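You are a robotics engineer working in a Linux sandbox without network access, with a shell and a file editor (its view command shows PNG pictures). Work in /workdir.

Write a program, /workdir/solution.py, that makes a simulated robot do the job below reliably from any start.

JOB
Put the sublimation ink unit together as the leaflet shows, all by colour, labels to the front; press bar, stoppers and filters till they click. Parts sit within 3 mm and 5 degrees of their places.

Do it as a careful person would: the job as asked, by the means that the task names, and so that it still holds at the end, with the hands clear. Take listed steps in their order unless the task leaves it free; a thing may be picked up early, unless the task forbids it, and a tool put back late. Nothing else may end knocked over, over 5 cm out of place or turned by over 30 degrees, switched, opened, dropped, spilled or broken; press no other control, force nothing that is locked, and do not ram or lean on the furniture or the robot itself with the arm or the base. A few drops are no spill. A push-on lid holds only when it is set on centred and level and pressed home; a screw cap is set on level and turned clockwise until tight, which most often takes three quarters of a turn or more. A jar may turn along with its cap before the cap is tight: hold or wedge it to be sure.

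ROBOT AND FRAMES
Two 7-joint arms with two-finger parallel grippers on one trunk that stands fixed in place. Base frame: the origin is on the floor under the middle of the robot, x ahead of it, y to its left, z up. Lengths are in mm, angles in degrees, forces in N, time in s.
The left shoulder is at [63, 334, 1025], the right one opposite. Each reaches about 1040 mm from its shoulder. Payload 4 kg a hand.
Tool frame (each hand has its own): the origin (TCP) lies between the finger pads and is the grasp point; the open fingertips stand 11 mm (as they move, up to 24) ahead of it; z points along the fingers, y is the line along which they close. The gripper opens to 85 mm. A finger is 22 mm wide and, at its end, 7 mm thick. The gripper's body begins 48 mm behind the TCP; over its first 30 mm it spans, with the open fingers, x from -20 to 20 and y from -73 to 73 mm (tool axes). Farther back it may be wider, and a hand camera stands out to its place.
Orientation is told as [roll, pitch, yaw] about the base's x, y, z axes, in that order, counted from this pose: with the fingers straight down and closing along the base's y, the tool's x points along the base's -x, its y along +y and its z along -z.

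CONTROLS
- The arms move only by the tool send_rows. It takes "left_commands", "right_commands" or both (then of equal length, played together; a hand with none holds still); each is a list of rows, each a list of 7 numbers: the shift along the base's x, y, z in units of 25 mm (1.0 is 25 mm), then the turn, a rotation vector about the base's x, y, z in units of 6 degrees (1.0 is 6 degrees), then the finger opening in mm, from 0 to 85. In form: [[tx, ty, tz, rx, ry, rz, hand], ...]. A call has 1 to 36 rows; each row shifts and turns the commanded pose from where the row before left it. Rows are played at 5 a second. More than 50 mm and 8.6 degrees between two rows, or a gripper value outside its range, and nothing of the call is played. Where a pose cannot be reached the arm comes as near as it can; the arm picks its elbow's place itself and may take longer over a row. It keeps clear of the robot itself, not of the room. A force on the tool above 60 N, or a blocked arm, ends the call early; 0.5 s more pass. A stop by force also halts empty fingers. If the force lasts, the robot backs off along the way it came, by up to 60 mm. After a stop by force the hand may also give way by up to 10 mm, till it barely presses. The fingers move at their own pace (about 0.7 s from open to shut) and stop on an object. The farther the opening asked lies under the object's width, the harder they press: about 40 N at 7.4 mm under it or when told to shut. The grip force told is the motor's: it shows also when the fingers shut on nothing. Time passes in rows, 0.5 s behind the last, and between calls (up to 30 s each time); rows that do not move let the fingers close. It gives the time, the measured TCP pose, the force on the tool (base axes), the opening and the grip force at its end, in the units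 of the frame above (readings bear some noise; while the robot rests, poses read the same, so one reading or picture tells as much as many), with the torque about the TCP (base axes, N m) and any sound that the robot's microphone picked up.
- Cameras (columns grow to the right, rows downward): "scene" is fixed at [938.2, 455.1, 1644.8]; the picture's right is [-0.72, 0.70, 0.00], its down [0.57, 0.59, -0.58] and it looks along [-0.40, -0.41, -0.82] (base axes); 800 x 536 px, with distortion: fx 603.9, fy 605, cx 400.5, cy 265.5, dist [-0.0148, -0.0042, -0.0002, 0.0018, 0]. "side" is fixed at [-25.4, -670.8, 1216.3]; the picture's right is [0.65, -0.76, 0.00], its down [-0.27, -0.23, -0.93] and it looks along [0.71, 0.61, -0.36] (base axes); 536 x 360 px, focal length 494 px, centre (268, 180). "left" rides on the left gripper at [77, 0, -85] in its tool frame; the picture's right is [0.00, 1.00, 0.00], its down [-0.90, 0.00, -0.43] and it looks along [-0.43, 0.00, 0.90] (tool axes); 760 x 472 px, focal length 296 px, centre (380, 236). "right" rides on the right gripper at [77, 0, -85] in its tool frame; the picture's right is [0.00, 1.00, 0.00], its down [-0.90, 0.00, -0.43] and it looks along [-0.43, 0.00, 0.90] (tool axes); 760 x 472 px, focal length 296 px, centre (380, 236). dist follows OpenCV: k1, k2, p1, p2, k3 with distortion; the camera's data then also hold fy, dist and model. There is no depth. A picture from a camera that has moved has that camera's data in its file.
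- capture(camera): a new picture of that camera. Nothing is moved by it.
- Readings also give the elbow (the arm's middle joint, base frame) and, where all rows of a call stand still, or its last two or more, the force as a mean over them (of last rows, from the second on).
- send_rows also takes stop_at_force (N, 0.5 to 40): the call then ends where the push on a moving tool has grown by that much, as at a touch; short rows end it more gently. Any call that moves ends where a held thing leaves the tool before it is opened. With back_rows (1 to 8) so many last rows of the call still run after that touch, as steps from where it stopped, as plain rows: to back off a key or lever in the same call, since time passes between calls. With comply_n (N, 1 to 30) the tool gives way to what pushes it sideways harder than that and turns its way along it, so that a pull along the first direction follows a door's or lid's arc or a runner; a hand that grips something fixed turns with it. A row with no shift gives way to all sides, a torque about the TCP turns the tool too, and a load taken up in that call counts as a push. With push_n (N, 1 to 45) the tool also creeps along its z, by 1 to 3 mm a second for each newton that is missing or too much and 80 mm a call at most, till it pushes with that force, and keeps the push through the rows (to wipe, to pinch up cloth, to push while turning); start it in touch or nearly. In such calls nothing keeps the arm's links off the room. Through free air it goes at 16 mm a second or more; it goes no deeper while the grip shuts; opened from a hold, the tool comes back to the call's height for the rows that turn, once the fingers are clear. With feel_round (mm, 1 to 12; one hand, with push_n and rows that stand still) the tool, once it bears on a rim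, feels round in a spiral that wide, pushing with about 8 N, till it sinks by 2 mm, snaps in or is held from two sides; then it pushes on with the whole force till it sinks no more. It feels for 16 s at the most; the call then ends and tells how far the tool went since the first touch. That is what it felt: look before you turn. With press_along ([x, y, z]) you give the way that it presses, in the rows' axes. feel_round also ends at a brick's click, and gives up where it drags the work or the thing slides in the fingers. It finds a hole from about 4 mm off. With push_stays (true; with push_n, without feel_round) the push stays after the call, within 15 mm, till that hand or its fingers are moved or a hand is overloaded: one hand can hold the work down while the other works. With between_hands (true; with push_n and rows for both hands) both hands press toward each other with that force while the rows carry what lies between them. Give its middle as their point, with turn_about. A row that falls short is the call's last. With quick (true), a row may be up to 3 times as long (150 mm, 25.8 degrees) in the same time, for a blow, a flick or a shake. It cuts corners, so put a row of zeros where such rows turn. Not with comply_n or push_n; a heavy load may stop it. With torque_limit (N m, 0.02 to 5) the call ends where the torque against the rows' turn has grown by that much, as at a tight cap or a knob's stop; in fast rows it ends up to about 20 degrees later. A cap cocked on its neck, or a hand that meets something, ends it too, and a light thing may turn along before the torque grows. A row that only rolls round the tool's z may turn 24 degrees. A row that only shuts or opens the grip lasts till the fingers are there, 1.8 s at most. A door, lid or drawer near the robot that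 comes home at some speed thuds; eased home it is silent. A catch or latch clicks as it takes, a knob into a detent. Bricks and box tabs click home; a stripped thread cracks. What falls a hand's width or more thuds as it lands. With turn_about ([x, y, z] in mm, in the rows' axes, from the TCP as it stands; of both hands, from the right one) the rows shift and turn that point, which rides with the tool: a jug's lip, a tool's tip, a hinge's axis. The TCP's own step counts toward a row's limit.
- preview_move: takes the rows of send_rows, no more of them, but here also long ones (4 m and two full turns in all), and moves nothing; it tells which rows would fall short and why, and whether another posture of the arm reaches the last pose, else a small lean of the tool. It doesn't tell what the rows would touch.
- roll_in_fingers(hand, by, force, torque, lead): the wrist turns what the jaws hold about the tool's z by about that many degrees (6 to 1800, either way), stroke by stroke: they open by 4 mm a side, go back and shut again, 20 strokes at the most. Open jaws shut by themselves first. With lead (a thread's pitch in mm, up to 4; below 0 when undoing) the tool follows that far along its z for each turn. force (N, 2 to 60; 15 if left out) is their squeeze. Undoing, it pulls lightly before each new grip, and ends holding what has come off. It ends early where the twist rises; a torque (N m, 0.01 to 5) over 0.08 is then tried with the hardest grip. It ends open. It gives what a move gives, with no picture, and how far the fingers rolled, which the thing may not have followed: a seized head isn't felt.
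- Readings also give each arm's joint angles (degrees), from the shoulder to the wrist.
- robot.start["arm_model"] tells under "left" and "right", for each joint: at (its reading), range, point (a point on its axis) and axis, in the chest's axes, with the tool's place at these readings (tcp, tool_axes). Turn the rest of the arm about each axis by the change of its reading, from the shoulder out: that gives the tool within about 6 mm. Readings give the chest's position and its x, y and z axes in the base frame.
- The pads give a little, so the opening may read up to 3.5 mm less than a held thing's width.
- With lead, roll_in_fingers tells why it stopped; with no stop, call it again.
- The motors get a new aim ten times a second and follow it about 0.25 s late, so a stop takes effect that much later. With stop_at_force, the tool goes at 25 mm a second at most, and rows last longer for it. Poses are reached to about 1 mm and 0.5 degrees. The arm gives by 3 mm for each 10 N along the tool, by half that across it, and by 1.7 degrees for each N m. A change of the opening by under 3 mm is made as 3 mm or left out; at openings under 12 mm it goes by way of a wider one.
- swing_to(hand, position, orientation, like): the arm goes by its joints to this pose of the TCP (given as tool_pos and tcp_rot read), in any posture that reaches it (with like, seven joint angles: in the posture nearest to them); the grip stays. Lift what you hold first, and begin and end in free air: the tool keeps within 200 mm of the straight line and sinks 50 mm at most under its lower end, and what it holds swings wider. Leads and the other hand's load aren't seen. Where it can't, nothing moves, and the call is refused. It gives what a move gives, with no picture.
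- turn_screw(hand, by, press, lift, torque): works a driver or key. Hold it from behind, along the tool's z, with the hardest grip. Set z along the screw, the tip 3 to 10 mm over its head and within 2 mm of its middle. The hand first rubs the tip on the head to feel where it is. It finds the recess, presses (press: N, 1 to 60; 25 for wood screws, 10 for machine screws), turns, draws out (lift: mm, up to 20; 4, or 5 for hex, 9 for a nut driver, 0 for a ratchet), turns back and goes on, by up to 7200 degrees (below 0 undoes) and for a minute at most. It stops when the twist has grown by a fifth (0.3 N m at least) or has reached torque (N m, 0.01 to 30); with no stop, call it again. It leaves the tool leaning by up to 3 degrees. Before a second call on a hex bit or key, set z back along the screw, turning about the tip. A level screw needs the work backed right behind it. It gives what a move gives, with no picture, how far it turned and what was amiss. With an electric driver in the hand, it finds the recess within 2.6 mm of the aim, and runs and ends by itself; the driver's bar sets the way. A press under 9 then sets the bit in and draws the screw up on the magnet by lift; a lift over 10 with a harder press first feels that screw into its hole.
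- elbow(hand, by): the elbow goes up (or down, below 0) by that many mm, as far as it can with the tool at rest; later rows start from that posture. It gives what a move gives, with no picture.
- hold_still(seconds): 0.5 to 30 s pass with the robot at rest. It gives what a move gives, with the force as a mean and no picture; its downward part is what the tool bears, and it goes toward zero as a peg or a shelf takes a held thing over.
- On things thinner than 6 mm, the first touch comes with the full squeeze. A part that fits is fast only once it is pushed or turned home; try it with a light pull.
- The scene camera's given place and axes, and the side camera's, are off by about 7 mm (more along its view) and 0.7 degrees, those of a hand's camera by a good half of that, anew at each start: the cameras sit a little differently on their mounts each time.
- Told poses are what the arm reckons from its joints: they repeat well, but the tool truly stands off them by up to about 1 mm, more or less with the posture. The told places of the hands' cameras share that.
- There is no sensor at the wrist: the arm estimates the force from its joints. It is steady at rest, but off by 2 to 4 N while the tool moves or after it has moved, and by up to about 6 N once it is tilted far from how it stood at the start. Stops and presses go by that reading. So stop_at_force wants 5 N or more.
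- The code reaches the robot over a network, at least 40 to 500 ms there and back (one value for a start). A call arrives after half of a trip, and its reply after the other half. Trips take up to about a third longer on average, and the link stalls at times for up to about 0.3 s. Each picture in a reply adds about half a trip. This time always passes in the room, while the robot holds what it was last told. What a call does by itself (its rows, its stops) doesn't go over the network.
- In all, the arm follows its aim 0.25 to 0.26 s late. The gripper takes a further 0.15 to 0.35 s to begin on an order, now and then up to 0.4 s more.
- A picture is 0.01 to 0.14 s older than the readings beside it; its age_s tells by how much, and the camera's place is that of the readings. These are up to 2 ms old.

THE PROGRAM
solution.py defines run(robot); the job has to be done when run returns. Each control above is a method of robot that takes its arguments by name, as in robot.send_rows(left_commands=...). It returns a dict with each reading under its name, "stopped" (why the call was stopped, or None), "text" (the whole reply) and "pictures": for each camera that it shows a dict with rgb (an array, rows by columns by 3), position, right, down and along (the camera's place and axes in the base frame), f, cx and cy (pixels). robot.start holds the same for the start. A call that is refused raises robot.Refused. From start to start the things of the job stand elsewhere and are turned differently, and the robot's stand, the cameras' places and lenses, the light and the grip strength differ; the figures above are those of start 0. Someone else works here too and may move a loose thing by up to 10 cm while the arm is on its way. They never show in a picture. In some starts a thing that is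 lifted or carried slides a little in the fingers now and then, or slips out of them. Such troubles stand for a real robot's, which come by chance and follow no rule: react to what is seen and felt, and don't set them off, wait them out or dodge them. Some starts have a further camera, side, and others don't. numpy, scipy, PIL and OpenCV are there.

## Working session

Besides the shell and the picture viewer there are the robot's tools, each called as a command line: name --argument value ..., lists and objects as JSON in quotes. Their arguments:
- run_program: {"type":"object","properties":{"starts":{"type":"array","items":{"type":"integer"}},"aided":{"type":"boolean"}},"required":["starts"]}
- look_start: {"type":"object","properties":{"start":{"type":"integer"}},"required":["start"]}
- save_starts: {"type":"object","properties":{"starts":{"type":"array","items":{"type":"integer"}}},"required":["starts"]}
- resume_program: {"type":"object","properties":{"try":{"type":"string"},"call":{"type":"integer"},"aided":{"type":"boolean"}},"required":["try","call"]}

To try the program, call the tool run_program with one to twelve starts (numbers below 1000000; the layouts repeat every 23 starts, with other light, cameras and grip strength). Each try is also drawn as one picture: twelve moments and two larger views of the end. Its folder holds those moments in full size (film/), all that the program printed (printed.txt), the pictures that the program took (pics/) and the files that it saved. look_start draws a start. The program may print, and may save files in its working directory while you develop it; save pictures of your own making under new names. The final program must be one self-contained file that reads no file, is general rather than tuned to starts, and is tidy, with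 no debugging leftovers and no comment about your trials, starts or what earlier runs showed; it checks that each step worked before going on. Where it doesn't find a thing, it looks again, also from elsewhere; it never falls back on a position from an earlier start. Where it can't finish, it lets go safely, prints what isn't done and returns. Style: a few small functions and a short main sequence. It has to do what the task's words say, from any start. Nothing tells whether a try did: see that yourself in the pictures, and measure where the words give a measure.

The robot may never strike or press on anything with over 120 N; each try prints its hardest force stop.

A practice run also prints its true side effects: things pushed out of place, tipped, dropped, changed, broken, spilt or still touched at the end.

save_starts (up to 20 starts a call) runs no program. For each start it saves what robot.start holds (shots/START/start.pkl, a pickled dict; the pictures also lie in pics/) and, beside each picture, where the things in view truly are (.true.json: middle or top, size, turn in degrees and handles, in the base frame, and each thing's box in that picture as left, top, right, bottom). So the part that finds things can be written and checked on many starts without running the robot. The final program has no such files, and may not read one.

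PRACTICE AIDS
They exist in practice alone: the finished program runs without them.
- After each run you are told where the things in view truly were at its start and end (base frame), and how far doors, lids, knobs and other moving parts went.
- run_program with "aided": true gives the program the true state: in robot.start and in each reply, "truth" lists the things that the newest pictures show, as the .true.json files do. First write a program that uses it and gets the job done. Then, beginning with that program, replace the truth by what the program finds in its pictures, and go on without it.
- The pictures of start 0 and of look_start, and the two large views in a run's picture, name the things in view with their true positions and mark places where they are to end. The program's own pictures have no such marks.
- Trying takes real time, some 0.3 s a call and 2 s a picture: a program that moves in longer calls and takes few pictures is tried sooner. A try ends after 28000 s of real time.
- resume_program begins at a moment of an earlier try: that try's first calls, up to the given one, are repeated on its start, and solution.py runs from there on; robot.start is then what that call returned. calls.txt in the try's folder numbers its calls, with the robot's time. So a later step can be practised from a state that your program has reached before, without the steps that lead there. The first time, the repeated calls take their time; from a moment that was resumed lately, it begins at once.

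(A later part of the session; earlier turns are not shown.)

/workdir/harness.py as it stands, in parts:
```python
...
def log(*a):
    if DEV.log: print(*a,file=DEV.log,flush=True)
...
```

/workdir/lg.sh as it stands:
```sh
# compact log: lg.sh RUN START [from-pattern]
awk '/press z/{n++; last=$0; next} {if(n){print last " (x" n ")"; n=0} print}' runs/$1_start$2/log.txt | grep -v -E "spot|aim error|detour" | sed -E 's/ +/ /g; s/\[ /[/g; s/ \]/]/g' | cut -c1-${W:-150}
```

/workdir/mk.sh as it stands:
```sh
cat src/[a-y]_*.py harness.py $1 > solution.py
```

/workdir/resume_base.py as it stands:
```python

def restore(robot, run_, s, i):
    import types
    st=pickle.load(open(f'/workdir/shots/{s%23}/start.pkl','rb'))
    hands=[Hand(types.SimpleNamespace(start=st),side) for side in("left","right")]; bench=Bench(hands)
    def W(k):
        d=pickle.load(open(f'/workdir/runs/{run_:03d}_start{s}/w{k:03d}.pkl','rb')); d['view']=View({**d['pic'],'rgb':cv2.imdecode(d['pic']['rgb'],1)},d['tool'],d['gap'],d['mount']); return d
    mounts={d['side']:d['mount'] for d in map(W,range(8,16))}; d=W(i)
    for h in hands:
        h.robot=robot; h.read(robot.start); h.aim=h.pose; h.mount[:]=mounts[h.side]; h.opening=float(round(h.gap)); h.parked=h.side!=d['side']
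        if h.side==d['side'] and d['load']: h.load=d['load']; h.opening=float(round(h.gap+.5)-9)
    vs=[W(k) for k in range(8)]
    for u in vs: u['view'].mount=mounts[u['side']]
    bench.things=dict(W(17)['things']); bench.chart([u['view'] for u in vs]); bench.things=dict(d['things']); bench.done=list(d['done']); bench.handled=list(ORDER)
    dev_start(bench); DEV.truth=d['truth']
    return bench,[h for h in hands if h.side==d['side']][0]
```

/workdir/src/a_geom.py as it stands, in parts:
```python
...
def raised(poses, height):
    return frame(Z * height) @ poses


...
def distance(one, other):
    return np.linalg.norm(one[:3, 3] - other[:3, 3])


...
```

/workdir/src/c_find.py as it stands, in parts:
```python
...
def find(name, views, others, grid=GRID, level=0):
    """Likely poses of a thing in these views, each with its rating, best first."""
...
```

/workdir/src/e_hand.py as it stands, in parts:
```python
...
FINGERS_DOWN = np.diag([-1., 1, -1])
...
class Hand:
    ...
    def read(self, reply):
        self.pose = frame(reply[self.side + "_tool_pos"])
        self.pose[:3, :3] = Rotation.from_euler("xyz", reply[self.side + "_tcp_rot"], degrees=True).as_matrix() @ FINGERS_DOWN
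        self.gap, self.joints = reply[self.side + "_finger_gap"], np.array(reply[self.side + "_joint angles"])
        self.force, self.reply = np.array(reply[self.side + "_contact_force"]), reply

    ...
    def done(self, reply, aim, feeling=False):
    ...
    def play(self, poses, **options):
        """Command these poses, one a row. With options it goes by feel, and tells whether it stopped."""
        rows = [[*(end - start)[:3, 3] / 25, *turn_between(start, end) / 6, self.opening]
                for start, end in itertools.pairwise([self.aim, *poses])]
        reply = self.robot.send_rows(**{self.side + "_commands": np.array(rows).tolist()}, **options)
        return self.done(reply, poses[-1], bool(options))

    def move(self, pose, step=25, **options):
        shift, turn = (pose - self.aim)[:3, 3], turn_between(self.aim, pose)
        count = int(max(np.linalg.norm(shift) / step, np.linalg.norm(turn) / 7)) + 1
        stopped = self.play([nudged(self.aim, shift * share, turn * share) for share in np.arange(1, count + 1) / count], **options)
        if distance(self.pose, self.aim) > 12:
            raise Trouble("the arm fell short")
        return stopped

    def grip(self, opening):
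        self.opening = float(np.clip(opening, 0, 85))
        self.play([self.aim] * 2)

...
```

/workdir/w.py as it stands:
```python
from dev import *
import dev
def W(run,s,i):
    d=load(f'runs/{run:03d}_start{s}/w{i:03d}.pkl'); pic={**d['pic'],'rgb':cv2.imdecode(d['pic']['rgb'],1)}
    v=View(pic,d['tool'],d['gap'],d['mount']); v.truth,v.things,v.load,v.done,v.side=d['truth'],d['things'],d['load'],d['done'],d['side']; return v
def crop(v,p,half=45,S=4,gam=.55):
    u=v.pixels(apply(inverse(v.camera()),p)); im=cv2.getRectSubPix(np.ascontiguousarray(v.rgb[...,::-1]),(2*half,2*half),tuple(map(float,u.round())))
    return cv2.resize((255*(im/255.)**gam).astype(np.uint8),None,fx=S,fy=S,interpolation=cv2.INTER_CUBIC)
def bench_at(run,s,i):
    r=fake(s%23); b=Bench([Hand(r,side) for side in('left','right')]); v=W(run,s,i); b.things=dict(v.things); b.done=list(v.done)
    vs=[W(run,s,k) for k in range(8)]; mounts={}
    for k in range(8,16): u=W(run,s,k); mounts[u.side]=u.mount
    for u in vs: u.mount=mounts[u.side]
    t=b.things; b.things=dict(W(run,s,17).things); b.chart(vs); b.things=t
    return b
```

run_program --starts '[119,120,122,124,125,126]' --aided true

```text
start 119: the program ran to its end; ended at 1541 s after 777 calls; force stops 0; side effects: none; picture: runs/026_start119/film.png
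truly, at the start (base frame, mm): ink tank holder middle [784.0, 37.0, 808.0], turned -93.0 degrees; cyan ink tank middle [603.0, 246.0, 804.0], turned -72.0 degrees; magenta ink tank middle [781.0, 354.0, 804.0], turned -105.0 degrees; yellow ink tank middle [746.0, 231.0, 804.0], turned -21.0 degrees; black ink tank middle [630.0, 322.0, 804.0], turned 6.0 degrees; retaining bar middle [636.0, 103.0, 779.0], turned -68.0 degrees; cyan fill stopper middle [609.0, -126.0, 775.0], turned -90.0 degrees; magenta fill stopper middle [707.0, -68.0, 767.0], turned 32.0 degrees; yellow fill stopper middle [570.0, -109.0, 767.0], turned 12.0 degrees; black fill stopper middle [565.0, -176.0, 767.0], turned 110.0 degrees; cyan air filter middle [570.0, -77.0, 768.0], turned 43.0 degrees; magenta air filter middle [740.0, -163.0, 768.0], turned 138.0 degrees; yellow air filter middle [651.0, -42.0, 780.0], turned -90.0 degrees; black air filter middle [693.0, -161.0, 768.0], turned 107.0 degrees; plug block middle [630.0, -105.0, 766.0], turned -90.0 degrees; leaflet middle [729.0, -432.0, 893.0], turned -105.0 degrees
truly, at the end (base frame, mm): ink tank holder middle [784.0, 37.0, 808.0], turned -93.0 degrees; cyan ink tank middle [788.0, 133.0, 811.0], turned -93.0 degrees; magenta ink tank middle [786.0, 91.0, 811.0], turned -93.0 degrees; yellow ink tank middle [784.0, 49.0, 811.0], turned -93.0 degrees; black ink tank middle [782.0, 6.0, 811.0], turned -93.0 degrees; retaining bar middle [784.0, 69.0, 866.0], turned -93.0 degrees; cyan fill stopper middle [772.0, 134.0, 858.0], turned -108.0 degrees; magenta fill stopper middle [770.0, 92.0, 858.0], turned 168.0 degrees; yellow fill stopper middle [768.0, 49.0, 858.0], turned 44.0 degrees; black fill stopper middle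 [766.0, 7.0, 858.0], turned 127.0 degrees; cyan air filter middle [804.0, 132.0, 863.0], turned 178.0 degrees; magenta air filter middle [802.0, 90.0, 863.0], turned 173.0 degrees; yellow air filter middle [800.0, 48.0, 863.0], turned -12.0 degrees; black air filter middle [798.0, 5.0, 863.0], turned -172.0 degrees; window sash middle [392.0, 593.0, 1545.0], turned to 0.0 degrees (shut 0.0, open 80.0)
truly, parts that move: window sash turns from 0 (shut) to 80 (open) degrees: 0 at the start, 0 to 0 on the way, 0 at the end; sticky roll turns from 0 (shut) to 360 (open) degrees: 0 at the start, 0 to 0 on the way, 0 at the end
yellow stopper: it slipped out of the fingers
The unit is assembled.

start 120: the program ran to its end; ended at 1887 s after 1106 calls; force stops 0; side effects: none; picture: runs/026_start120/film.png
truly, at the start (base frame, mm): ink tank holder middle [749.0, 52.0, 808.0], turned -87.0 degrees; cyan ink tank middle [659.0, 226.0, 804.0], turned -95.0 degrees; magenta ink tank middle [716.0, 290.0, 804.0], turned -32.0 degrees; yellow ink tank middle [730.0, 225.0, 804.0], turned -87.0 degrees; black ink tank middle [696.0, 366.0, 804.0], turned 60.0 degrees; retaining bar middle [625.0, 108.0, 779.0], turned -62.0 degrees; cyan fill stopper middle [569.0, -123.0, 767.0], turned 92.0 degrees; magenta fill stopper middle [574.0, -70.0, 767.0], turned -91.0 degrees; yellow fill stopper middle [702.0, -159.0, 767.0], turned 90.0 degrees; black fill stopper middle [751.0, -124.0, 767.0], turned -62.0 degrees; cyan air filter middle [651.0, -84.0, 780.0], turned -90.0 degrees; magenta air filter middle [705.0, -124.0, 768.0], turned -141.0 degrees; yellow air filter middle [562.0, -15.0, 768.0], turned 139.0 degrees; black air filter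 middle [651.0, -126.0, 780.0], turned -90.0 degrees; plug block middle [630.0, -105.0, 766.0], turned -90.0 degrees
truly, at the end (base frame, mm): ink tank holder middle [749.0, 52.0, 808.0], turned -87.0 degrees; cyan ink tank middle [744.0, 147.0, 811.0], turned -87.0 degrees; magenta ink tank middle [746.0, 105.0, 811.0], turned -87.0 degrees; yellow ink tank middle [748.0, 64.0, 811.0], turned -87.0 degrees; black ink tank middle [749.0, 21.0, 811.0], turned -87.0 degrees; retaining bar middle [746.0, 84.0, 866.0], turned -87.0 degrees; cyan fill stopper middle [728.0, 146.0, 858.0], turned 148.0 degrees; magenta fill stopper middle [730.0, 105.0, 858.0], turned -154.0 degrees; yellow fill stopper middle [732.0, 63.0, 858.0], turned -149.0 degrees; black fill stopper middle [733.0, 20.0, 858.0], turned 158.0 degrees; cyan air filter middle [760.0, 147.0, 863.0], turned 34.0 degrees; magenta air filter middle [762.0, 106.0, 863.0], turned -72.0 degrees; yellow air filter middle [764.0, 64.0, 863.0], turned -113.0 degrees; black air filter middle [765.0, 21.0, 863.0], turned 14.0 degrees; window sash middle [392.0, 593.0, 1545.0], turned to 0.0 degrees (shut 0.0, open 80.0)
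truly, parts that move: window sash turns from 0 (shut) to 80 (open) degrees: 0 at the start, 0 to 0 on the way, 0 at the end; sticky roll turns from 0 (shut) to 360 (open) degrees: 0 at the start, 0 to 0 on the way, 0 at the end
black tank: there is no free way
black tank: there is no free way
magenta stopper: it did not go in
The unit is assembled.

start 122: the program ran to its end; ended at 939 s after 503 calls; force stops 0; side effects: none; picture: runs/026_start122/film.png
truly, at the start (base frame, mm): ink tank holder middle [691.0, 88.0, 808.0], turned -90.0 degrees; cyan ink tank middle [604.0, 309.0, 804.0], turned -91.0 degrees; magenta ink tank middle [706.0, 410.0, 804.0], turned 7.0 degrees; yellow ink tank middle [686.0, 285.0, 804.0], turned 14.0 degrees; black ink tank middle [775.0, 185.0, 804.0], turned 124.0 degrees; retaining bar middle [580.0, 156.0, 779.0], turned -66.0 degrees; cyan fill stopper middle [744.0, -79.0, 767.0], turned -80.0 degrees; magenta fill stopper middle [551.0, 308.0, 767.0], turned 155.0 degrees; yellow fill stopper middle [516.0, -113.0, 767.0], turned 66.0 degrees; black fill stopper middle [559.0, -34.0, 775.0], turned -90.0 degrees; cyan air filter middle [520.0, -166.0, 768.0], turned -29.0 degrees; magenta air filter middle [652.0, -90.0, 768.0], turned -54.0 degrees; yellow air filter middle [699.0, -87.0, 768.0], turned 3.0 degrees; black air filter middle [514.0, -68.0, 768.0], turned 105.0 degrees; plug block middle [580.0, -55.0, 766.0], turned -90.0 degrees; leaflet middle [693.0, -385.0, 893.0], turned -104.0 degrees
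truly, at the end (base frame, mm): ink tank holder middle [691.0, 88.0, 808.0], turned -90.0 degrees; cyan ink tank middle [691.0, 183.0, 811.0], turned -90.0 degrees; magenta ink tank middle [691.0, 141.0, 811.0], turned -90.0 degrees; yellow ink tank middle [690.0, 98.0, 811.0], turned -89.0 degrees; black ink tank middle [689.0, 56.0, 811.0], turned -90.0 degrees; retaining bar middle [690.0, 120.0, 866.0], turned -90.0 degrees; cyan fill stopper middle [675.0, 183.0, 858.0], turned -162.0 degrees; magenta fill stopper middle [675.0, 141.0, 858.0], turned -178.0 degrees; yellow fill stopper middle [674.0, 98.0, 858.0], turned -153.0 degrees; black fill stopper middle [673.0, 56.0, 858.0], turned -53.0 degrees; cyan air filter middle [520.0, -166.0, 768.0], turned -29.0 degrees; magenta air filter middle [652.0, -90.0, 768.0], turned -54.0 degrees; yellow air filter middle [699.0, -87.0, 768.0], turned 3.0 degrees; black air filter middle [514.0, -68.0, 768.0], turned 105.0 degrees; plug block middle [580.0, -55.0, 766.0], turned -90.0 degrees; lint roller middle [822.0, -90.0, 786.0], turned -86.0 degrees
truly, parts that move: sticky roll turns from 0 (shut) to 360 (open) degrees: 0 at the start, 0 to 0 on the way, 0 at the end
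solution.py:1432: RuntimeWarning: invalid value encountered in arccos
  log(title(name), 'plan', plan.hand.side, 'cost %.1f' % plan.cost, plan.width, plan.slack, 'lean %.0f tilt %.0f>%.0f' % tuple(np.degrees(np.arccos(-(p @ plan.grip)[2, 2])) for p in (np.eye(4), plan.pick, plan.target)), 'final' if plan.final else plan.target[:3, 3], 't %.0f' % max(h.reply['clock'] for h in bench.hands))  #D
black stopper: the arm fell short
black stopper: the arm fell short
black stopper: the arm fell short
black stopper: the arm fell short
black stopper: the arm fell short
black stopper: the arm fell short
black stopper: the arm fell short
black stopper: the arm fell short
withdraw: the arm fell short
withdraw: the arm fell short
withdraw: the arm fell short
Not done: black stopper, magenta filter, yellow filter, cyan filter, black filter

start 124: the program ran to its end; ended at 1377 s after 711 calls; force stops 0; side effects: none; picture: runs/026_start124/film.png
truly, at the start (base frame, mm): ink tank holder middle [635.0, 153.0, 808.0], turned -92.0 degrees; cyan ink tank middle [517.0, 345.0, 804.0], turned -76.0 degrees; magenta ink tank middle [723.0, 256.0, 804.0], turned 152.0 degrees; yellow ink tank middle [600.0, 355.0, 804.0], turned -117.0 degrees; black ink tank middle [710.0, 471.0, 804.0], turned -98.0 degrees; retaining bar middle [527.0, 211.0, 779.0], turned -66.0 degrees; cyan fill stopper middle [663.0, -57.0, 767.0], turned 110.0 degrees; magenta fill stopper middle [472.0, -123.0, 767.0], turned 143.0 degrees; yellow fill stopper middle [461.0, 67.0, 767.0], turned 144.0 degrees; black fill stopper middle [610.0, -72.0, 767.0], turned -18.0 degrees; cyan air filter middle [690.0, -8.0, 768.0], turned 11.0 degrees; magenta air filter middle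 [466.0, 15.0, 768.0], turned -117.0 degrees; yellow air filter middle [662.0, 343.0, 768.0], turned 7.0 degrees; black air filter middle [551.0, -26.0, 780.0], turned -90.0 degrees; plug block middle [530.0, -5.0, 766.0], turned -90.0 degrees; leaflet middle [643.0, -335.0, 893.0], turned -104.0 degrees
truly, at the end (base frame, mm): ink tank holder middle [635.0, 153.0, 808.0], turned -92.0 degrees; cyan ink tank middle [637.0, 249.0, 811.0], turned -92.0 degrees; magenta ink tank middle [636.0, 207.0, 811.0], turned -92.0 degrees; yellow ink tank middle [634.0, 164.0, 811.0], turned -92.0 degrees; black ink tank middle [633.0, 122.0, 811.0], turned -92.0 degrees; retaining bar middle [635.0, 185.0, 866.0], turned -92.0 degrees; cyan fill stopper middle [621.0, 249.0, 858.0], turned -174.0 degrees; magenta fill stopper middle [620.0, 207.0, 858.0], turned 159.0 degrees; yellow fill stopper middle [618.0, 165.0, 858.0], turned 156.0 degrees; black fill stopper middle [617.0, 123.0, 858.0], turned 154.0 degrees; cyan air filter middle [653.0, 248.0, 863.0], turned 72.0 degrees; magenta air filter middle [652.0, 206.0, 863.0], turned 60.0 degrees; yellow air filter middle [650.0, 164.0, 863.0], turned -33.0 degrees; black air filter middle [649.0, 122.0, 863.0], turned -82.0 degrees; window handle middle [94.0, 619.0, 1407.0], turned to 0.0 degrees (shut 0.0, open 90.0)
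truly, parts that move: window handle turns from 0 (shut) to 90 (open) degrees: 0 at the start, 0 to 0 on the way, 0 at the end; sticky roll turns from 0 (shut) to 360 (open) degrees: 0 at the start, 0 to 0 on the way, 0 at the end
magenta tank: it slipped out of the fingers
The unit is assembled.

start 125: the program ran to its end; ended at 1440 s after 731 calls; force stops 0; side effects: none; picture: runs/026_start125/film.png
truly, at the start (base frame, mm): ink tank holder middle [697.0, 169.0, 808.0], turned -90.0 degrees; cyan ink tank middle [616.0, 346.0, 804.0], turned -83.0 degrees; magenta ink tank middle [614.0, 455.0, 804.0], turned -25.0 degrees; yellow ink tank middle [739.0, 351.0, 804.0], turned -134.0 degrees; black ink tank middle [544.0, 424.0, 804.0], turned -82.0 degrees; retaining bar middle [577.0, 200.0, 779.0], turned -65.0 degrees; cyan fill stopper middle [516.0, -46.0, 767.0], turned 24.0 degrees; magenta fill stopper middle [559.0, 58.0, 775.0], turned -90.0 degrees; yellow fill stopper middle [512.0, 73.0, 767.0], turned 116.0 degrees; black fill stopper middle [559.0, 16.0, 775.0], turned -90.0 degrees; cyan air filter middle [647.0, -8.0, 768.0], turned 68.0 degrees; magenta air filter middle [655.0, -71.0, 768.0], turned 3.0 degrees; yellow air filter middle [601.0, 58.0, 780.0], turned -90.0 degrees; black air filter middle [723.0, -62.0, 768.0], turned 165.0 degrees; plug block middle [580.0, -5.0, 766.0], turned -90.0 degrees; leaflet middle [687.0, -330.0, 893.0], turned -106.0 degrees
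truly, at the end (base frame, mm): ink tank holder middle [697.0, 169.0, 808.0], turned -90.0 degrees; cyan ink tank middle [697.0, 265.0, 811.0], turned -90.0 degrees; magenta ink tank middle [697.0, 221.0, 811.0], turned -90.0 degrees; yellow ink tank middle [697.0, 180.0, 811.0], turned -90.0 degrees; black ink tank middle [696.0, 138.0, 811.0], turned -90.0 degrees; retaining bar middle [696.0, 201.0, 866.0], turned -90.0 degrees; cyan fill stopper middle [681.0, 265.0, 858.0], turned 178.0 degrees; magenta fill stopper middle [681.0, 221.0, 858.0], turned 180.0 degrees; yellow fill stopper middle [681.0, 180.0, 858.0], turned 159.0 degrees; black fill stopper middle [680.0, 138.0, 858.0], turned -169.0 degrees; cyan air filter middle [713.0, 265.0, 863.0], turned 163.0 degrees; magenta air filter middle [713.0, 221.0, 863.0], turned 140.0 degrees; yellow air filter middle [713.0, 180.0, 863.0], turned -129.0 degrees; black air filter middle [712.0, 138.0, 863.0], turned -165.0 degrees
truly, parts that move: sticky roll turns from 0 (shut) to 360 (open) degrees: 0 at the start, 0 to 0 on the way, 0 at the end
The unit is assembled.

start 126: the program ran to its end; ended at 2193 s after 1523 calls; force stops 0; side effects: none; picture: runs/026_start126/film.png
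truly, at the start (base frame, mm): ink tank holder middle [722.0, 154.0, 808.0], turned -80.0 degrees; cyan ink tank middle [582.0, 355.0, 804.0], turned -89.0 degrees; magenta ink tank middle [752.0, 482.0, 804.0], turned -25.0 degrees; yellow ink tank middle [701.0, 355.0, 804.0], turned -34.0 degrees; black ink tank middle [582.0, 432.0, 804.0], turned 64.0 degrees; retaining bar middle [584.0, 204.0, 779.0], turned -55.0 degrees; cyan fill stopper middle [667.0, -19.0, 767.0], turned -167.0 degrees; magenta fill stopper middle [640.0, -66.0, 767.0], turned -110.0 degrees; yellow fill stopper middle [517.0, -141.0, 767.0], turned -113.0 degrees; black fill stopper middle [511.0, -103.0, 767.0], turned 180.0 degrees; cyan air filter middle [518.0, -46.0, 768.0], turned 49.0 degrees; magenta air filter middle [601.0, -68.0, 780.0], turned -90.0 degrees; yellow air filter middle [681.0, -82.0, 768.0], turned -121.0 degrees; black air filter middle [745.0, -74.0, 768.0], turned -24.0 degrees; plug block middle [580.0, -5.0, 766.0], turned -90.0 degrees; leaflet middle [693.0, -335.0, 893.0], turned -104.0 degrees
truly, at the end (base frame, mm): ink tank holder middle [722.0, 154.0, 808.0], turned -80.0 degrees; cyan ink tank middle [705.0, 248.0, 811.0], turned -81.0 degrees; magenta ink tank middle [712.0, 206.0, 811.0], turned -81.0 degrees; yellow ink tank middle [720.0, 165.0, 811.0], turned -81.0 degrees; black ink tank middle [727.0, 124.0, 811.0], turned -80.0 degrees; retaining bar middle [716.0, 186.0, 866.0], turned -80.0 degrees; cyan fill stopper middle [689.0, 246.0, 858.0], turned 174.0 degrees; magenta fill stopper middle [697.0, 204.0, 858.0], turned 179.0 degrees; yellow fill stopper middle [704.0, 162.0, 858.0], turned -158.0 degrees; black fill stopper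 middle [711.0, 121.0, 858.0], turned 157.0 degrees; cyan air filter middle [1033.0, 330.0, 768.0], turned -111.0 degrees; magenta air filter middle [728.0, 209.0, 863.0], turned 99.0 degrees; yellow air filter middle [736.0, 167.0, 863.0], turned 94.0 degrees; black air filter middle [745.0, -74.0, 768.0], turned -24.0 degrees
truly, parts that move: sticky roll turns from 0 (shut) to 360 (open) degrees: 0 at the start, 0 to 0 on the way, 0 at the end
yellow tank: it slipped out of the fingers
yellow filter: it slipped out of the fingers
cyan filter: it slipped out of the fingers
cyan filter: the cyan filter was not found
cyan filter: the cyan filter was not found
cyan filter: the cyan filter was not found
cyan filter: the cyan filter was not found
cyan filter: the cyan filter was not found
cyan filter: the cyan filter was not found
cyan filter: the cyan filter was not found
Not done: cyan filter, black filter
```

```bash
cd /workdir; W=135 sh lg.sh 026 122 | tail -28 | head -16; grep -n "TROUBLE" runs/026_start122/log.txt | head -2; tail -32 runs/026_start122/moves.txt | head -22 | cut -c1-250
```

```text
 w65 sighting cyan stopper | 0.65 err [-1.2 1.3 0.1] 0.2 moved [-0.5 1.1 0.1] 0.7
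 w66 hold cyan stopper | 0.51 err [-1.4 -0.9 1.1] 1.3 moved [-1.5 -1.2 -1.7] 0.3
 w66 sighting holder | 0.58 err [-2.8 -0.1 1.1] 0.0 moved [-1.1 0.8 1.1] 0.0
 w67 hold cyan stopper | 0.49 err [-0.6 -0.8 0.6] 0.7 moved [0.2 0.1 -0.1] 0.7
 w67 sighting holder | 0.58 err [-2.8 -0.1 1.] 0.0 moved [0. 0. 1.] 0.0
 sunk to 0.2 [0.7 -0.6 3.1]
 press z -2.0 aim -21.2 [-5.4 -6.2 20.4] snap drift 0.8 (x8)
 w70 inspect black stopper | 0.48 err [-0.5 0.1 0.] 0.0
black stopper plan left cost 4.7 14 12 lean 0 tilt 0>0 final t 840
 w71 sighting black stopper | 0.81 err [-0.4 -0.2 -0.6] 0.0 moved [0.1 -0.3 -0.6] 0.0
 w72 hold black stopper | 0.56 err [-0.8 0.3 -1.3] 3.9 moved [-0.8 0.9 -0.7] 3.7
 w72 sighting holder | 0.73 err [-1. -0.7 0.6] 0.0 moved [1.8 -0.6 0.6] 0.0
 w73 hold black stopper | 0.51 err [-1.6 -1.1 -2.1] 4.5 moved [-0.6 -1.5 0.1] 0.6
 w73 sighting holder | 0.73 err [-1. -0.7 0.6] 0.1 moved [-0. -0. 0.6] 0.1
 sunk to 3.9 [-2.2 2.4 5.5]
 felt to -0.4 [-7.1 -3.3] None None
139:TROUBLE black stopper the arm fell short
140:TROUBLE black stopper the arm fell short
w74 l t 900.1 p [666.1  53.8 884.6] aim-p [-2.  -0.2 -6.6] F [ 7.2  8.8 15.6] gap 14.4 ff 24.6 q [27, 53, 3, 53, 1, 69, -26] 
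w74 l t 901.3 p [666.7  53.8 884.5] aim-p [-2.6 -0.2 -9. ] F [ 6.6  9.9 18.1] gap 14.4 ff 25.3 q [27, 53, 3, 53, 1, 69, -26] 
w74 l t 902.5 p [666.9  53.7 884.4] aim-p [ -2.8  -0.1 -11.4] F [ 5.7 10.5 20.9] gap 14.4 ff 25.1 q [27, 53, 3, 53, 1, 69, -26] 
w74 l t 903.8 p [667.4  54.5 883.5] aim-p [ -3.3  -0.9 -13. ] F [ 6.3 10.4 23.3] gap 14.4 ff 25.4 q [27, 53, 3, 54, 1, 68, -26] {'heard': 'snap'}
w74 l t 904.8 p [667.3  54.6 883.5] aim-p [ 0.1 -0.1  0. ] F [6.  7.7 8.1] gap 14.4 ff 24.7 q [27, 53, 3, 53, 1, 69, -25] 
w74 l t 905.9 p [667.3  54.7 883.5] aim-p [ 0.  -0.1  0. ] F [5.8 7.9 7.9] gap 14.4 ff 25.2 q [27, 53, 3, 53, 1, 69, -25] 
w74 l t 908.3 p [667.4  54.2 883.6] aim-p [-0.1  0.4 -0.1] F [0.3 1.4 0. ] gap 19.3 ff 0.0 q [27, 53, 3, 53, 1, 69, -25] 
w74 l t 909.7 p [660.   46.2 926.7] aim-p [7.3 8.4 6.8] F [0.8 1.3 0.2] gap 19.3 ff 0.0 q [27, 51, 2, 48, 0, 76, -24] 
w74 l t 910.8 p [652.9  38.2 919. ] aim-p [7.1 8.  7.7] F [-0.2  1.1  0.3] gap 19.3 ff 0.1 q [27, 52, 1, 48, 0, 76, -24] 
w74 l t 912.2 p [653.3  38.4 919.5] aim-p [6.7 7.8 7.2] F [-0.7  1.1  0. ] gap 25.2 ff 0.0 q [27, 52, 1, 48, 0, 76, -24] 
w74 l t 913.2 p [652.8  38.4 929.2] aim-p [7.2 7.8 7.5] F [0.  0.7 0.1] gap 25.2 ff 0.0 q [27, 52, 1, 47, 0, 78, -24] 
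w74 l t 914.3 p [645.4  29.2 922.5] aim-p [7.4 9.2 6.7] F [0.5 1.3 0. ] gap 25.2 ff 0.1 q [27, 52, 1, 47, -1, 78, -24] 
w74 l t 915.9 p [645.5  29.5 922.7] aim-p [7.3 8.9 6.5] F [1.2 1.  0.3] gap 31.1 ff 0.0 q [27, 52, 1, 47, -1, 78, -24] 
w74 l t 917.0 p [645.7  29.7 931.8] aim-p [7.1 8.7 7.4] F [ 0.2  0.2 -0.8] gap 31.1 ff 0.0 q [27, 52, 1, 46, -1, 79, -24] 
w74 l t 918.0 p [638.8  20.9 924.9] aim-p [6.9 8.8 6.9] F [0.3 0.7 0.2] gap 31.1 ff 0.1 q [27, 53, 0, 46, -2, 80, -24] 
w74 l t 919.6 p [638.9  21.2 924.9] aim-p [6.8 8.5 6.9] F [ 0.5  0.8 -0.6] gap 37.3 ff 0.0 q [27, 53, 0, 46, -2, 80, -23] 
w74 l t 920.6 p [638.6  21.2 935.5] aim-p [7.1 8.5 6.3] F [0.2 1.9 0. ] gap 37.3 ff 0.1 q [27, 52, 0, 44, -2, 81, -23] 
w74 l t 921.7 p [631.9  12.7 929.1] aim-p [6.7 8.5 6.4] F [0.8 0.8 0.2] gap 37.3 ff 0.1 q [27, 53, -1, 44, -2, 82, -23] 
w74 l t 923.3 p [631.5  12.8 928.5] aim-p [7.1 8.4 7. ] F [-0.5  1.1  0.7] gap 43.2 ff 0.1 q [27, 53, -1, 44, -2, 82, -23] 
w74 l t 924.4 p [631.6  12.8 928.6] aim-p [7.  8.4 6.9] F [-0.5  1.2  0.5] gap 43.2 ff 0.0 q [27, 53, -1, 44, -2, 82, -23] 
w74 l t 925.4 p [624.6   4.6 921.6] aim-p [7.  8.2 7. ] F [0.8 1.1 0.4] gap 43.2 ff 0.0 q [28, 54, -1, 44, -3, 82, -23] 
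w74 l t 927.1 p [624.5   4.5 921.7] aim-p [7.1 8.3 6.9] F [1.2 1.  0.3] gap 49.1 ff 0.1 q [28, 54, -1, 44, -3, 82, -23] 
```

```bash
cd /workdir && W=135 sh lg.sh 026 126 | grep -v -E " hold | sighting |inspect" | cut -c1-130 | tail -32; W=135 sh lg.sh 026 120 | grep -B7 -A3 TROUBLE | cut -c1-150
```

```text
 sunk to 0.1 [0. 1.3 -0.3]
 press z -3.9 aim -26.1 [-2.2 -1.6 18.5] None drift 2.9 (x10)
 push left tilt 0 touch 1.9
 press z -1.2 aim -20.0 [-7.1 0.9 22.7] snap drift 0.5 (x8)
cyan stopper plan right cost 3.7 14 12 lean 90 tilt 0>90 final t 683
 sunk to 4.9 [-0.6 1.2 -0.2]
 felt to -0.1 [-3.6 0.4] None None
 press z -3.4 aim -17.5 [-0.3 -2. 19.7] snap drift 2.4 (x7)
black stopper plan right cost 4.4 14 12 lean 90 tilt 0>90 final t 791
 sunk to 0.7 [-0.5 -0.5 2.1]
 press z -3.8 aim -24.2 [-3.9 -1.2 19.2] None drift 2.0 (x9)
 push left tilt 0 touch 2.0
 press z -1.4 aim -20.0 [-5.8 1.5 22.8] snap drift 0.6 (x8)
magenta filter plan left cost 4.2 17 12 lean 0 tilt 0>0 final t 891
 sunk to 0.7 [0.2 -0.2 2.7]
 press z -1.2 aim -11.7 [-0.2 0.6 13.8] snap drift 0.5 (x4)
yellow filter plan right cost 19.1 17 12 lean 80 tilt 14>10 [594.7 147.1 768.5] t 970
TROUBLE yellow filter it slipped out of the fingers
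yellow filter plan left cost 11.7 17 12 lean 65 tilt 25>65 [599.4 -68.2 767.5] t 1052
 sunk to 0.3 [0.5 1.1 -0.3]
yellow filter plan left cost 4.6 17 12 lean 20 tilt 20>20 final t 1094
 sunk to -0.1 [1.3 1.2 1.7]
 press z -1.5 aim -15.9 [-2.9 2.1 16.2] snap drift 1.1 (x6)
cyan filter plan right cost 7.2 17 12 lean 65 tilt 25>65 final t 1168
TROUBLE cyan filter it slipped out of the fingers
TROUBLE cyan filter the cyan filter was not found
TROUBLE cyan filter the cyan filter was not found
TROUBLE cyan filter the cyan filter was not found
TROUBLE cyan filter the cyan filter was not found
TROUBLE cyan filter the cyan filter was not found
TROUBLE cyan filter the cyan filter was not found
TROUBLE cyan filter the cyan filter was not found
 w35 hold yellow tank | 0.71 err [-0.4 -0.3 -0.6] 1.6 moved [-0.3 -0.2 -0.4] 1.5
 w35 sighting holder | 0.75 err [-0.9 1.4 -0.4] 0.1 moved [-0.1 -0.4 -0.4] 0.0
 sunk to 0.4 [-0.4 -0.8 1.5]
 w36 sighting yellow tank | 0.71 err [-0.3 0.2 -0.7] 0.0 moved [0.3 -1.2 -0.7] 0.1
 w39 inspect black tank | 0.66 err [-0.9 0.3 0.] 0.3
black tank plan left cost 3.0 50 12 lean 27 tilt 27>27 final t 318
 w40 sighting black tank | 0.59 err [-0.9 0.6 -1.3] 0.6 moved [-0.1 0.2 -1.3] 0.3
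TROUBLE black tank there is no free way
 w57 inspect black tank | 0.73 err [-1.2 0.8 0.] 0.3
black tank plan left cost 3.3 50 12 lean 27 tilt 27>27 final t 499
 w58 sighting black tank | 0.69 err [-0.7 1.3 -1.8] 0.4 moved [0.6 0.5 -1.8] 0.1
TROUBLE black tank there is no free way
 w73 inspect black tank | 0.71 err [-0.6 0.7 0.] 0.5
black tank plan left cost 3.3 50 12 lean 27 tilt 27>27 final t 663
 w74 sighting black tank | 0.87 err [-0. 0.4 0.4] 0.4 moved [0.6 -0.3 0.4] 0.1
--
 w87 sighting magenta stopper | 0.57 err [-0.9 1.2 1.1] 0.3 moved [-1. 1.5 1.1] 0.1
 w88 hold magenta stopper | 0.54 err [3.1 2.4 1.5] 0.6 moved [2.8 2.9 0.1] 0.7
 w88 sighting holder | 0.59 err [0.4 4.2 0.4] 0.2 moved [1.3 3.3 0.4] 0.2
 w89 hold magenta stopper | 0.54 err [2.7 2.7 1.7] 1.3 moved [0.3 -0.8 -0.1] 0.3
 w89 sighting holder | 0.64 err [0.7 3.6 0.4] 0.2 moved [0.3 -0.7 0.4] 0.0
 sunk to 2.6 [0.6 -2.3 5.6]
 felt to 2.5 [0.9 1.1] None None
TROUBLE magenta stopper it did not go in
 w106 inspect magenta stopper | 0.51 err [-0.9 0.3 0.] 89.6
magenta stopper plan left cost 3.9 14 12 lean 90 tilt 0>90 final t 1013
 w107 sighting magenta stopper | 0.53 err [-0.7 -0.1 0.2] 89.7 moved [0.2 -0.4 0.2] 0.1
```

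```bash
cd /workdir && export OMP_NUM_THREADS=1 OPENBLAS_NUM_THREADS=1; grep -n "^w74 " runs/026_start122/moves.txt | head -9 | cut -c1-420; cat > k40.py <<'E'
from w import *
import re,os
for d in sorted(glob.glob('runs/0[12][0-9]_start*')):
    if not os.path.exists(d+'/moves.txt') or not os.path.exists(d+'/log.txt'): continue
    run,s=map(int,re.findall(r'\d+',d)); L=open(d+'/moves.txt').read().split('\n')
    names=[tuple(l.split()[1:3][::-1]) for l in open(d+'/log.txt') if 'slipped out' in l]; k=0; last=-9
    for i,l in enumerate(L):
        if 'left the tool' in l and i>last+2 and k<len(names):
            last=i; n=names[k]; k+=1; w=int(l.split()[0][1:]); p=lambda l: np.array(re.search(r' p \[(.*?)\]',l).group(1).split(),float)
            try:
                a=W(run,s,w-1); e=None
                for j in range(w,w+60):
                    if not os.path.exists(f'{d}/w{j:03d}.pkl'): break
                    t=W(run,s,j).truth.get(n)
                    if t is not None and distance(t,a.truth[n])>3: e=t; break
                print(run,s,n,'from',p(L[i-1]).round(),'to',p(l).round(),l[l.find('stopped in'):][:17],'rest',None if e is None else e[:3,3].round(), 'grip',re.search(r'ff (\S+)',L[i-1]).group(1))
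            except Exception as x: print(run,s,n,'?',x)
E
python k40.py
```

```text
392:w74 l t 877.7 p [671.2  57.  896.1] aim-p [-0.  -0.1 -0.2] F [-0.2  1.2  0.1] gap 14.4 ff 24.4 q [25, 54, 2, 48, 0, 74, -24] 
393:w74 l t 879.0 p [671.2  56.4 889.8] aim-p [-0.   0.5 -4.9] F [-2.2  2.4  5.5] gap 14.4 ff 24.4 q [26, 54, 2, 49, 0, 73, -24] 
394:w74 l t 896.4 p [664.1  53.6 885.5] aim-p [ 7.1  3.3 -0.6] F [6.3 8.4 7.6] gap 14.4 ff 25.2 q [27, 53, 3, 53, 1, 70, -26] {'the left tool went since the first touch': [-6.4, -2.6, 0.1]}
395:w74 l t 897.6 p [664.8  53.8 885.1] aim-p [-0.7 -0.2 -2.1] F [6.5 8.2 9.4] gap 14.4 ff 25.0 q [27, 53, 3, 53, 1, 69, -26] 
396:w74 l t 898.8 p [666.1  53.6 884.7] aim-p [-2.   0.  -4.2] F [ 7.1  9.  13.5] gap 14.4 ff 25.1 q [27, 53, 3, 53, 1, 69, -26] 
397:w74 l t 900.1 p [666.1  53.8 884.6] aim-p [-2.  -0.2 -6.6] F [ 7.2  8.8 15.6] gap 14.4 ff 24.6 q [27, 53, 3, 53, 1, 69, -26] 
398:w74 l t 901.3 p [666.7  53.8 884.5] aim-p [-2.6 -0.2 -9. ] F [ 6.6  9.9 18.1] gap 14.4 ff 25.3 q [27, 53, 3, 53, 1, 69, -26] 
399:w74 l t 902.5 p [666.9  53.7 884.4] aim-p [ -2.8  -0.1 -11.4] F [ 5.7 10.5 20.9] gap 14.4 ff 25.1 q [27, 53, 3, 53, 1, 69, -26] 
400:w74 l t 903.8 p [667.4  54.5 883.5] aim-p [ -3.3  -0.9 -13. ] F [ 6.3 10.4 23.3] gap 14.4 ff 25.4 q [27, 53, 3, 54, 1, 68, -26] {'heard': 'snap'}
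15 1 ('tank', 'cyan') from [585. 225. 835.] to [585. 225. 885.] stopped in row 3  rest [591. 226. 760.] grip 24.0
18 70 ('stopper', 'black') from [ 662. -154.  947.] to [686. -71. 932.] } rest [689. -70. 807.] grip 23.1
20 116 ('filter', 'yellow') from [751.  69. 930.] to [759.  74. 930.] } rest [809. 194. 768.] grip 24.3
20 116 ('filter', 'yellow') from [620. -20. 854.] to [620. -20. 955.] stopped in row 5  rest [633.  -6. 762.] grip 25.3
20 118 ('filter', 'magenta') from [711. -13. 836.] to [710. -12. 925.] stopped in row 5  rest [638.  58. 768.] grip 25.9
20 133 ('filter', 'yellow') from [ 603. -153.  854.] to [ 603. -153.  945.] stopped in row 5  rest [ 530. -140.  768.] grip 24.9
25 117 ('tank', 'cyan') from [591. 269. 789.] to [592. 270. 840.] stopped in row 3  rest [542. 277. 777.] grip 28.4
26 119 ('stopper', 'yellow') from [656. -21. 929.] to [657. -21. 929.] } rest [690. -29. 767.] grip 26.8
26 124 ('tank', 'magenta') from [724. 255. 885.] to [724. 255. 943.] stopped in row 3  rest [635. 205. 857.] grip 33.3
26 126 ('tank', 'yellow') from [701. 354. 884.] to [701. 354. 967.] stopped in row 4  rest [718. 163. 867.] grip 29.3
26 126 ('filter', 'yellow') from [682. -70. 948.] to [610.  87. 943.] } rest [534. 125. 768.] grip 29.7
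26 126 ('filter', 'cyan') from [666.  93. 925.] to [699. 237. 972.] } rest [1028.  316.  768.] grip 30.7
```

View /workdir/runs/026_start126/film.png

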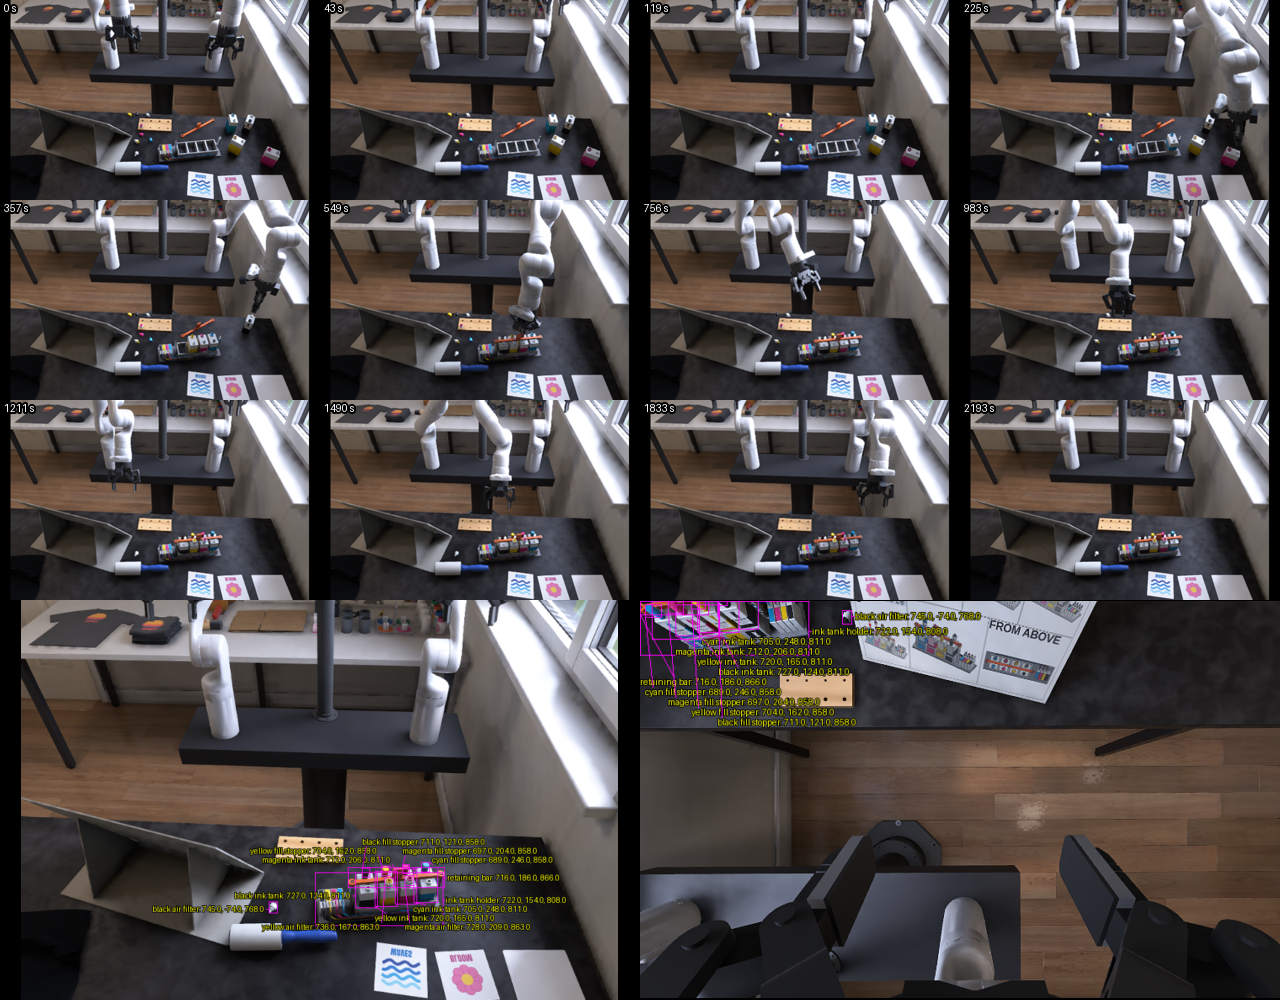

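```bash
cd /workdir && grep -h -o "'stopped': .*" runs/026_start122/moves.txt | sed -E 's/row [0-9]+ \((left|right)/row N (X/' | sort | uniq -c | cut -c1-420; cat > x_a.py <<'E'

def run(robot):
    bench,hand=restore(robot,20,118,107)
    tool=raised(hand.pose,-10+.3)
    hand.move(raised(tool,-1), step=10, stop_at_force=8)
    hand.play([hand.aim] * 2, push_n=12, feel_round=5, press_along=[0, 0, -1])
    print(hand.reply['text'][:1500])
    angles = Rotation.from_matrix(hand.pose[:3, :3] @ FINGERS_DOWN).as_euler("xyz", degrees=True)
    try: hand.done(robot.swing_to(hand=hand.side, position=hand.pose[:3, 3].tolist(), orientation=angles.tolist(), like=hand.joints.tolist()), hand.pose.copy())
    except robot.Refused as e: print('REFUSED',e)
    hand.play([hand.aim]*3)
    hand.load=None; hand.grip(25); hand.play([raised(hand.aim,15)]*3)
    print(open('moves.txt').read())
E
sh mk.sh "resume_base.py x_a.py"
```

```text
      1 'stopped': "stopped in row N (X hand): the force on the tool changed by as much as was asked; the commanded pose now lies on the row's line, as far along as the tool got", 'stopped in row 14 (left hand)': "the force on the tool changed by as much as was asked; the commanded pose now lies on the row's line, as far along as the tool got"}
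      1 'stopped': "stopped in row N (X hand): the force on the tool changed by as much as was asked; the commanded pose now lies on the row's line, as far along as the tool got", 'stopped in row 2 (left hand)': "the force on the tool changed by as much as was asked; the commanded pose now lies on the row's line, as far along as the tool got"}
```

resume_program --try "020_start118" --call 764

```text
start 118: the program ran to its end; ended at 1346 s after 6 calls; force stops 0; side effects: ink filter magenta on the floor; picture: runs/027_start118/film.png
truly, at the start (base frame, mm): ink tank holder middle [783.0, 89.0, 808.0], turned 91.0 degrees; cyan ink tank middle [584.0, 73.0, 804.0], turned 52.0 degrees; magenta ink tank middle [605.0, 437.0, 804.0], turned 119.0 degrees; yellow ink tank middle [698.0, 245.0, 804.0], turned -76.0 degrees; black ink tank middle [806.0, 339.0, 804.0], turned 24.0 degrees; retaining bar middle [568.0, 251.0, 766.0], turned -89.0 degrees; cyan fill stopper middle [724.0, -78.0, 767.0], turned -75.0 degrees; magenta fill stopper middle [645.0, 222.0, 767.0], turned 76.0 degrees; yellow fill stopper middle [691.0, 177.0, 767.0], turned -19.0 degrees; black fill stopper middle [670.0, 131.0, 767.0], turned -91.0 degrees; cyan air filter middle [562.0, -56.0, 768.0], turned 172.0 degrees; magenta air filter middle [704.0, -6.0, 768.0], turned 161.0 degrees; yellow air filter middle [697.0, 80.0, 768.0], turned -111.0 degrees; black air filter middle [627.0, 168.0, 768.0], turned -167.0 degrees; plug block middle [630.0, -55.0, 766.0], turned -90.0 degrees
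truly, at the end (base frame, mm): ink tank holder middle [783.0, 89.0, 808.0], turned 91.0 degrees; cyan ink tank middle [786.0, -6.0, 811.0], turned 91.0 degrees; magenta ink tank middle [786.0, 36.0, 811.0], turned 91.0 degrees; yellow ink tank middle [785.0, 78.0, 811.0], turned 90.0 degrees; black ink tank middle [784.0, 120.0, 811.0], turned 90.0 degrees; retaining bar middle [785.0, 57.0, 866.0], turned 91.0 degrees; cyan fill stopper middle [802.0, -5.0, 858.0], turned -169.0 degrees; magenta fill stopper middle [802.0, 36.0, 858.0], turned 163.0 degrees; yellow fill stopper middle [801.0, 78.0, 858.0], turned 89.0 degrees; black fill stopper middle [800.0, 121.0, 858.0], turned -148.0 degrees; cyan air filter middle [770.0, -6.0, 863.0], turned -179.0 degrees; yellow air filter middle [769.0, 77.0, 864.0], turned -179.0 degrees; black air filter middle [768.0, 121.0, 864.0], turned -165.0 degrees; wave transfer middle [915.0, 145.0, 760.0], its own corners [[870.0, 199.0, 760.0], [861.0, 100.0, 760.0], [960.0, 91.0, 760.0], [969.0, 190.0, 760.0]], 100% lying open; lint roller middle [873.0, -90.0, 786.0], turned -86.0 degrees; plug block middle [631.0, -55.0, 766.0], turned -90.0 degrees
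clock: 1341.2
left_tool_pos: [754.8, 121.9, 872.5]
left_tcp_rot: [173.1, 88.2, -10.3]
left_contact_force: [-4.5, -4.7, 8.6]
left_mean force: [4.65, -2.33, 7.62]
left_torque: [-0.21, -0.21, -0.48]
left_finger_gap: 16.3
left_finger_force: 25.2
left_joint angles: [28.7, 69.1, 3.9, 104.2, -24.1, -84.2, -0.8]
left_elbow: [407.0, 146.1, 1174.1]
right_tool_pos: [306.5, -326.3, 1221.3]
right_tcp_rot: [0.0, 25.5, -179.9]
right_contact_force: [0.2, -2.6, -1.5]
right_mean force: [0.25, -2.41, -1.67]
right_torque: [0.36, -0.19, -0.03]
right_finger_gap: 21.1
right_finger_force: 0.0
right_joint angles: [2.3, -26.0, 0.4, 97.9, 0.9, 82.7, -1.7]
right_elbow: [-123.7, -343.0, 1402.9]
left joints allow a turn about the tool's z of: [280.0, -270.0]
the left tool went since the first touch: [4.9, 1.7, 0.4]
chest position: [-0.5, -0.1, 1024.6]
chest axes: [[1.0, 0.0, 0.0005], [0.0, 1.0, 0.0001], [-0.0005, -0.0001, 1.0]]
w0 l t 1323.4 p [748.6 119.8 877.1] aim-p [0. 0. 0.] F [ 3.5 -0.8 -0.5] gap 16.3 ff 25.3 q [30, 68, 2, 104, -30, -84, 3] {'stopped': "stopped in row 2 (left hand): the force on the tool changed by as much as was asked; the commanded pose now lies on the row's line, as far along as the tool got", 'stopped in row 2 (left hand)': "the force on the tool changed by as much as was asked; the commanded pose now lies on the row's line, as far along as the tool got"}
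w0 l t 1341.2 p [754.8 121.9 872.5] aim-p [-6.2 -2.1  4.6] F [-4.5 -4.7  8.6] gap 16.3 ff 25.2 q [29, 69, 4, 104, -24, -84, -1] {'the left tool went since the first touch': [4.9, 1.7, 0.4]}
w0 l t 1342.2 p [754.2 121.1 872.6] aim-p [ 0.6  0.8 -0.1] F [ 2.2 -0.9  0.5] gap 16.3 ff 25.6 q [29, 69, 4, 104, -24, -84, -1] 
w0 l t 1343.5 p [754.  121.4 872.6] aim-p [ 0.8  0.5 -0.1] F [ 2.9 -2.3 -0.6] gap 16.3 ff 25.9 q [29, 69, 4, 104, -24, -84, -1] 
w0 l t 1345.0 p [755.1 121.9 872.4] aim-p [-0.3  0.   0.1] F [ 4.9 -0.9 -1.3] gap 25.2 ff 0.1 q [29, 69, 4, 104, -24, -84, -1] 
w0 l t 1346.3 p [755.  121.9 887.8] aim-p [-0.2  0.  -0.3] F [ 4.6 -1.2 -2.4] gap 25.2 ff 0.2 q [29, 67, 4, 105, -24, -83, 0]
```

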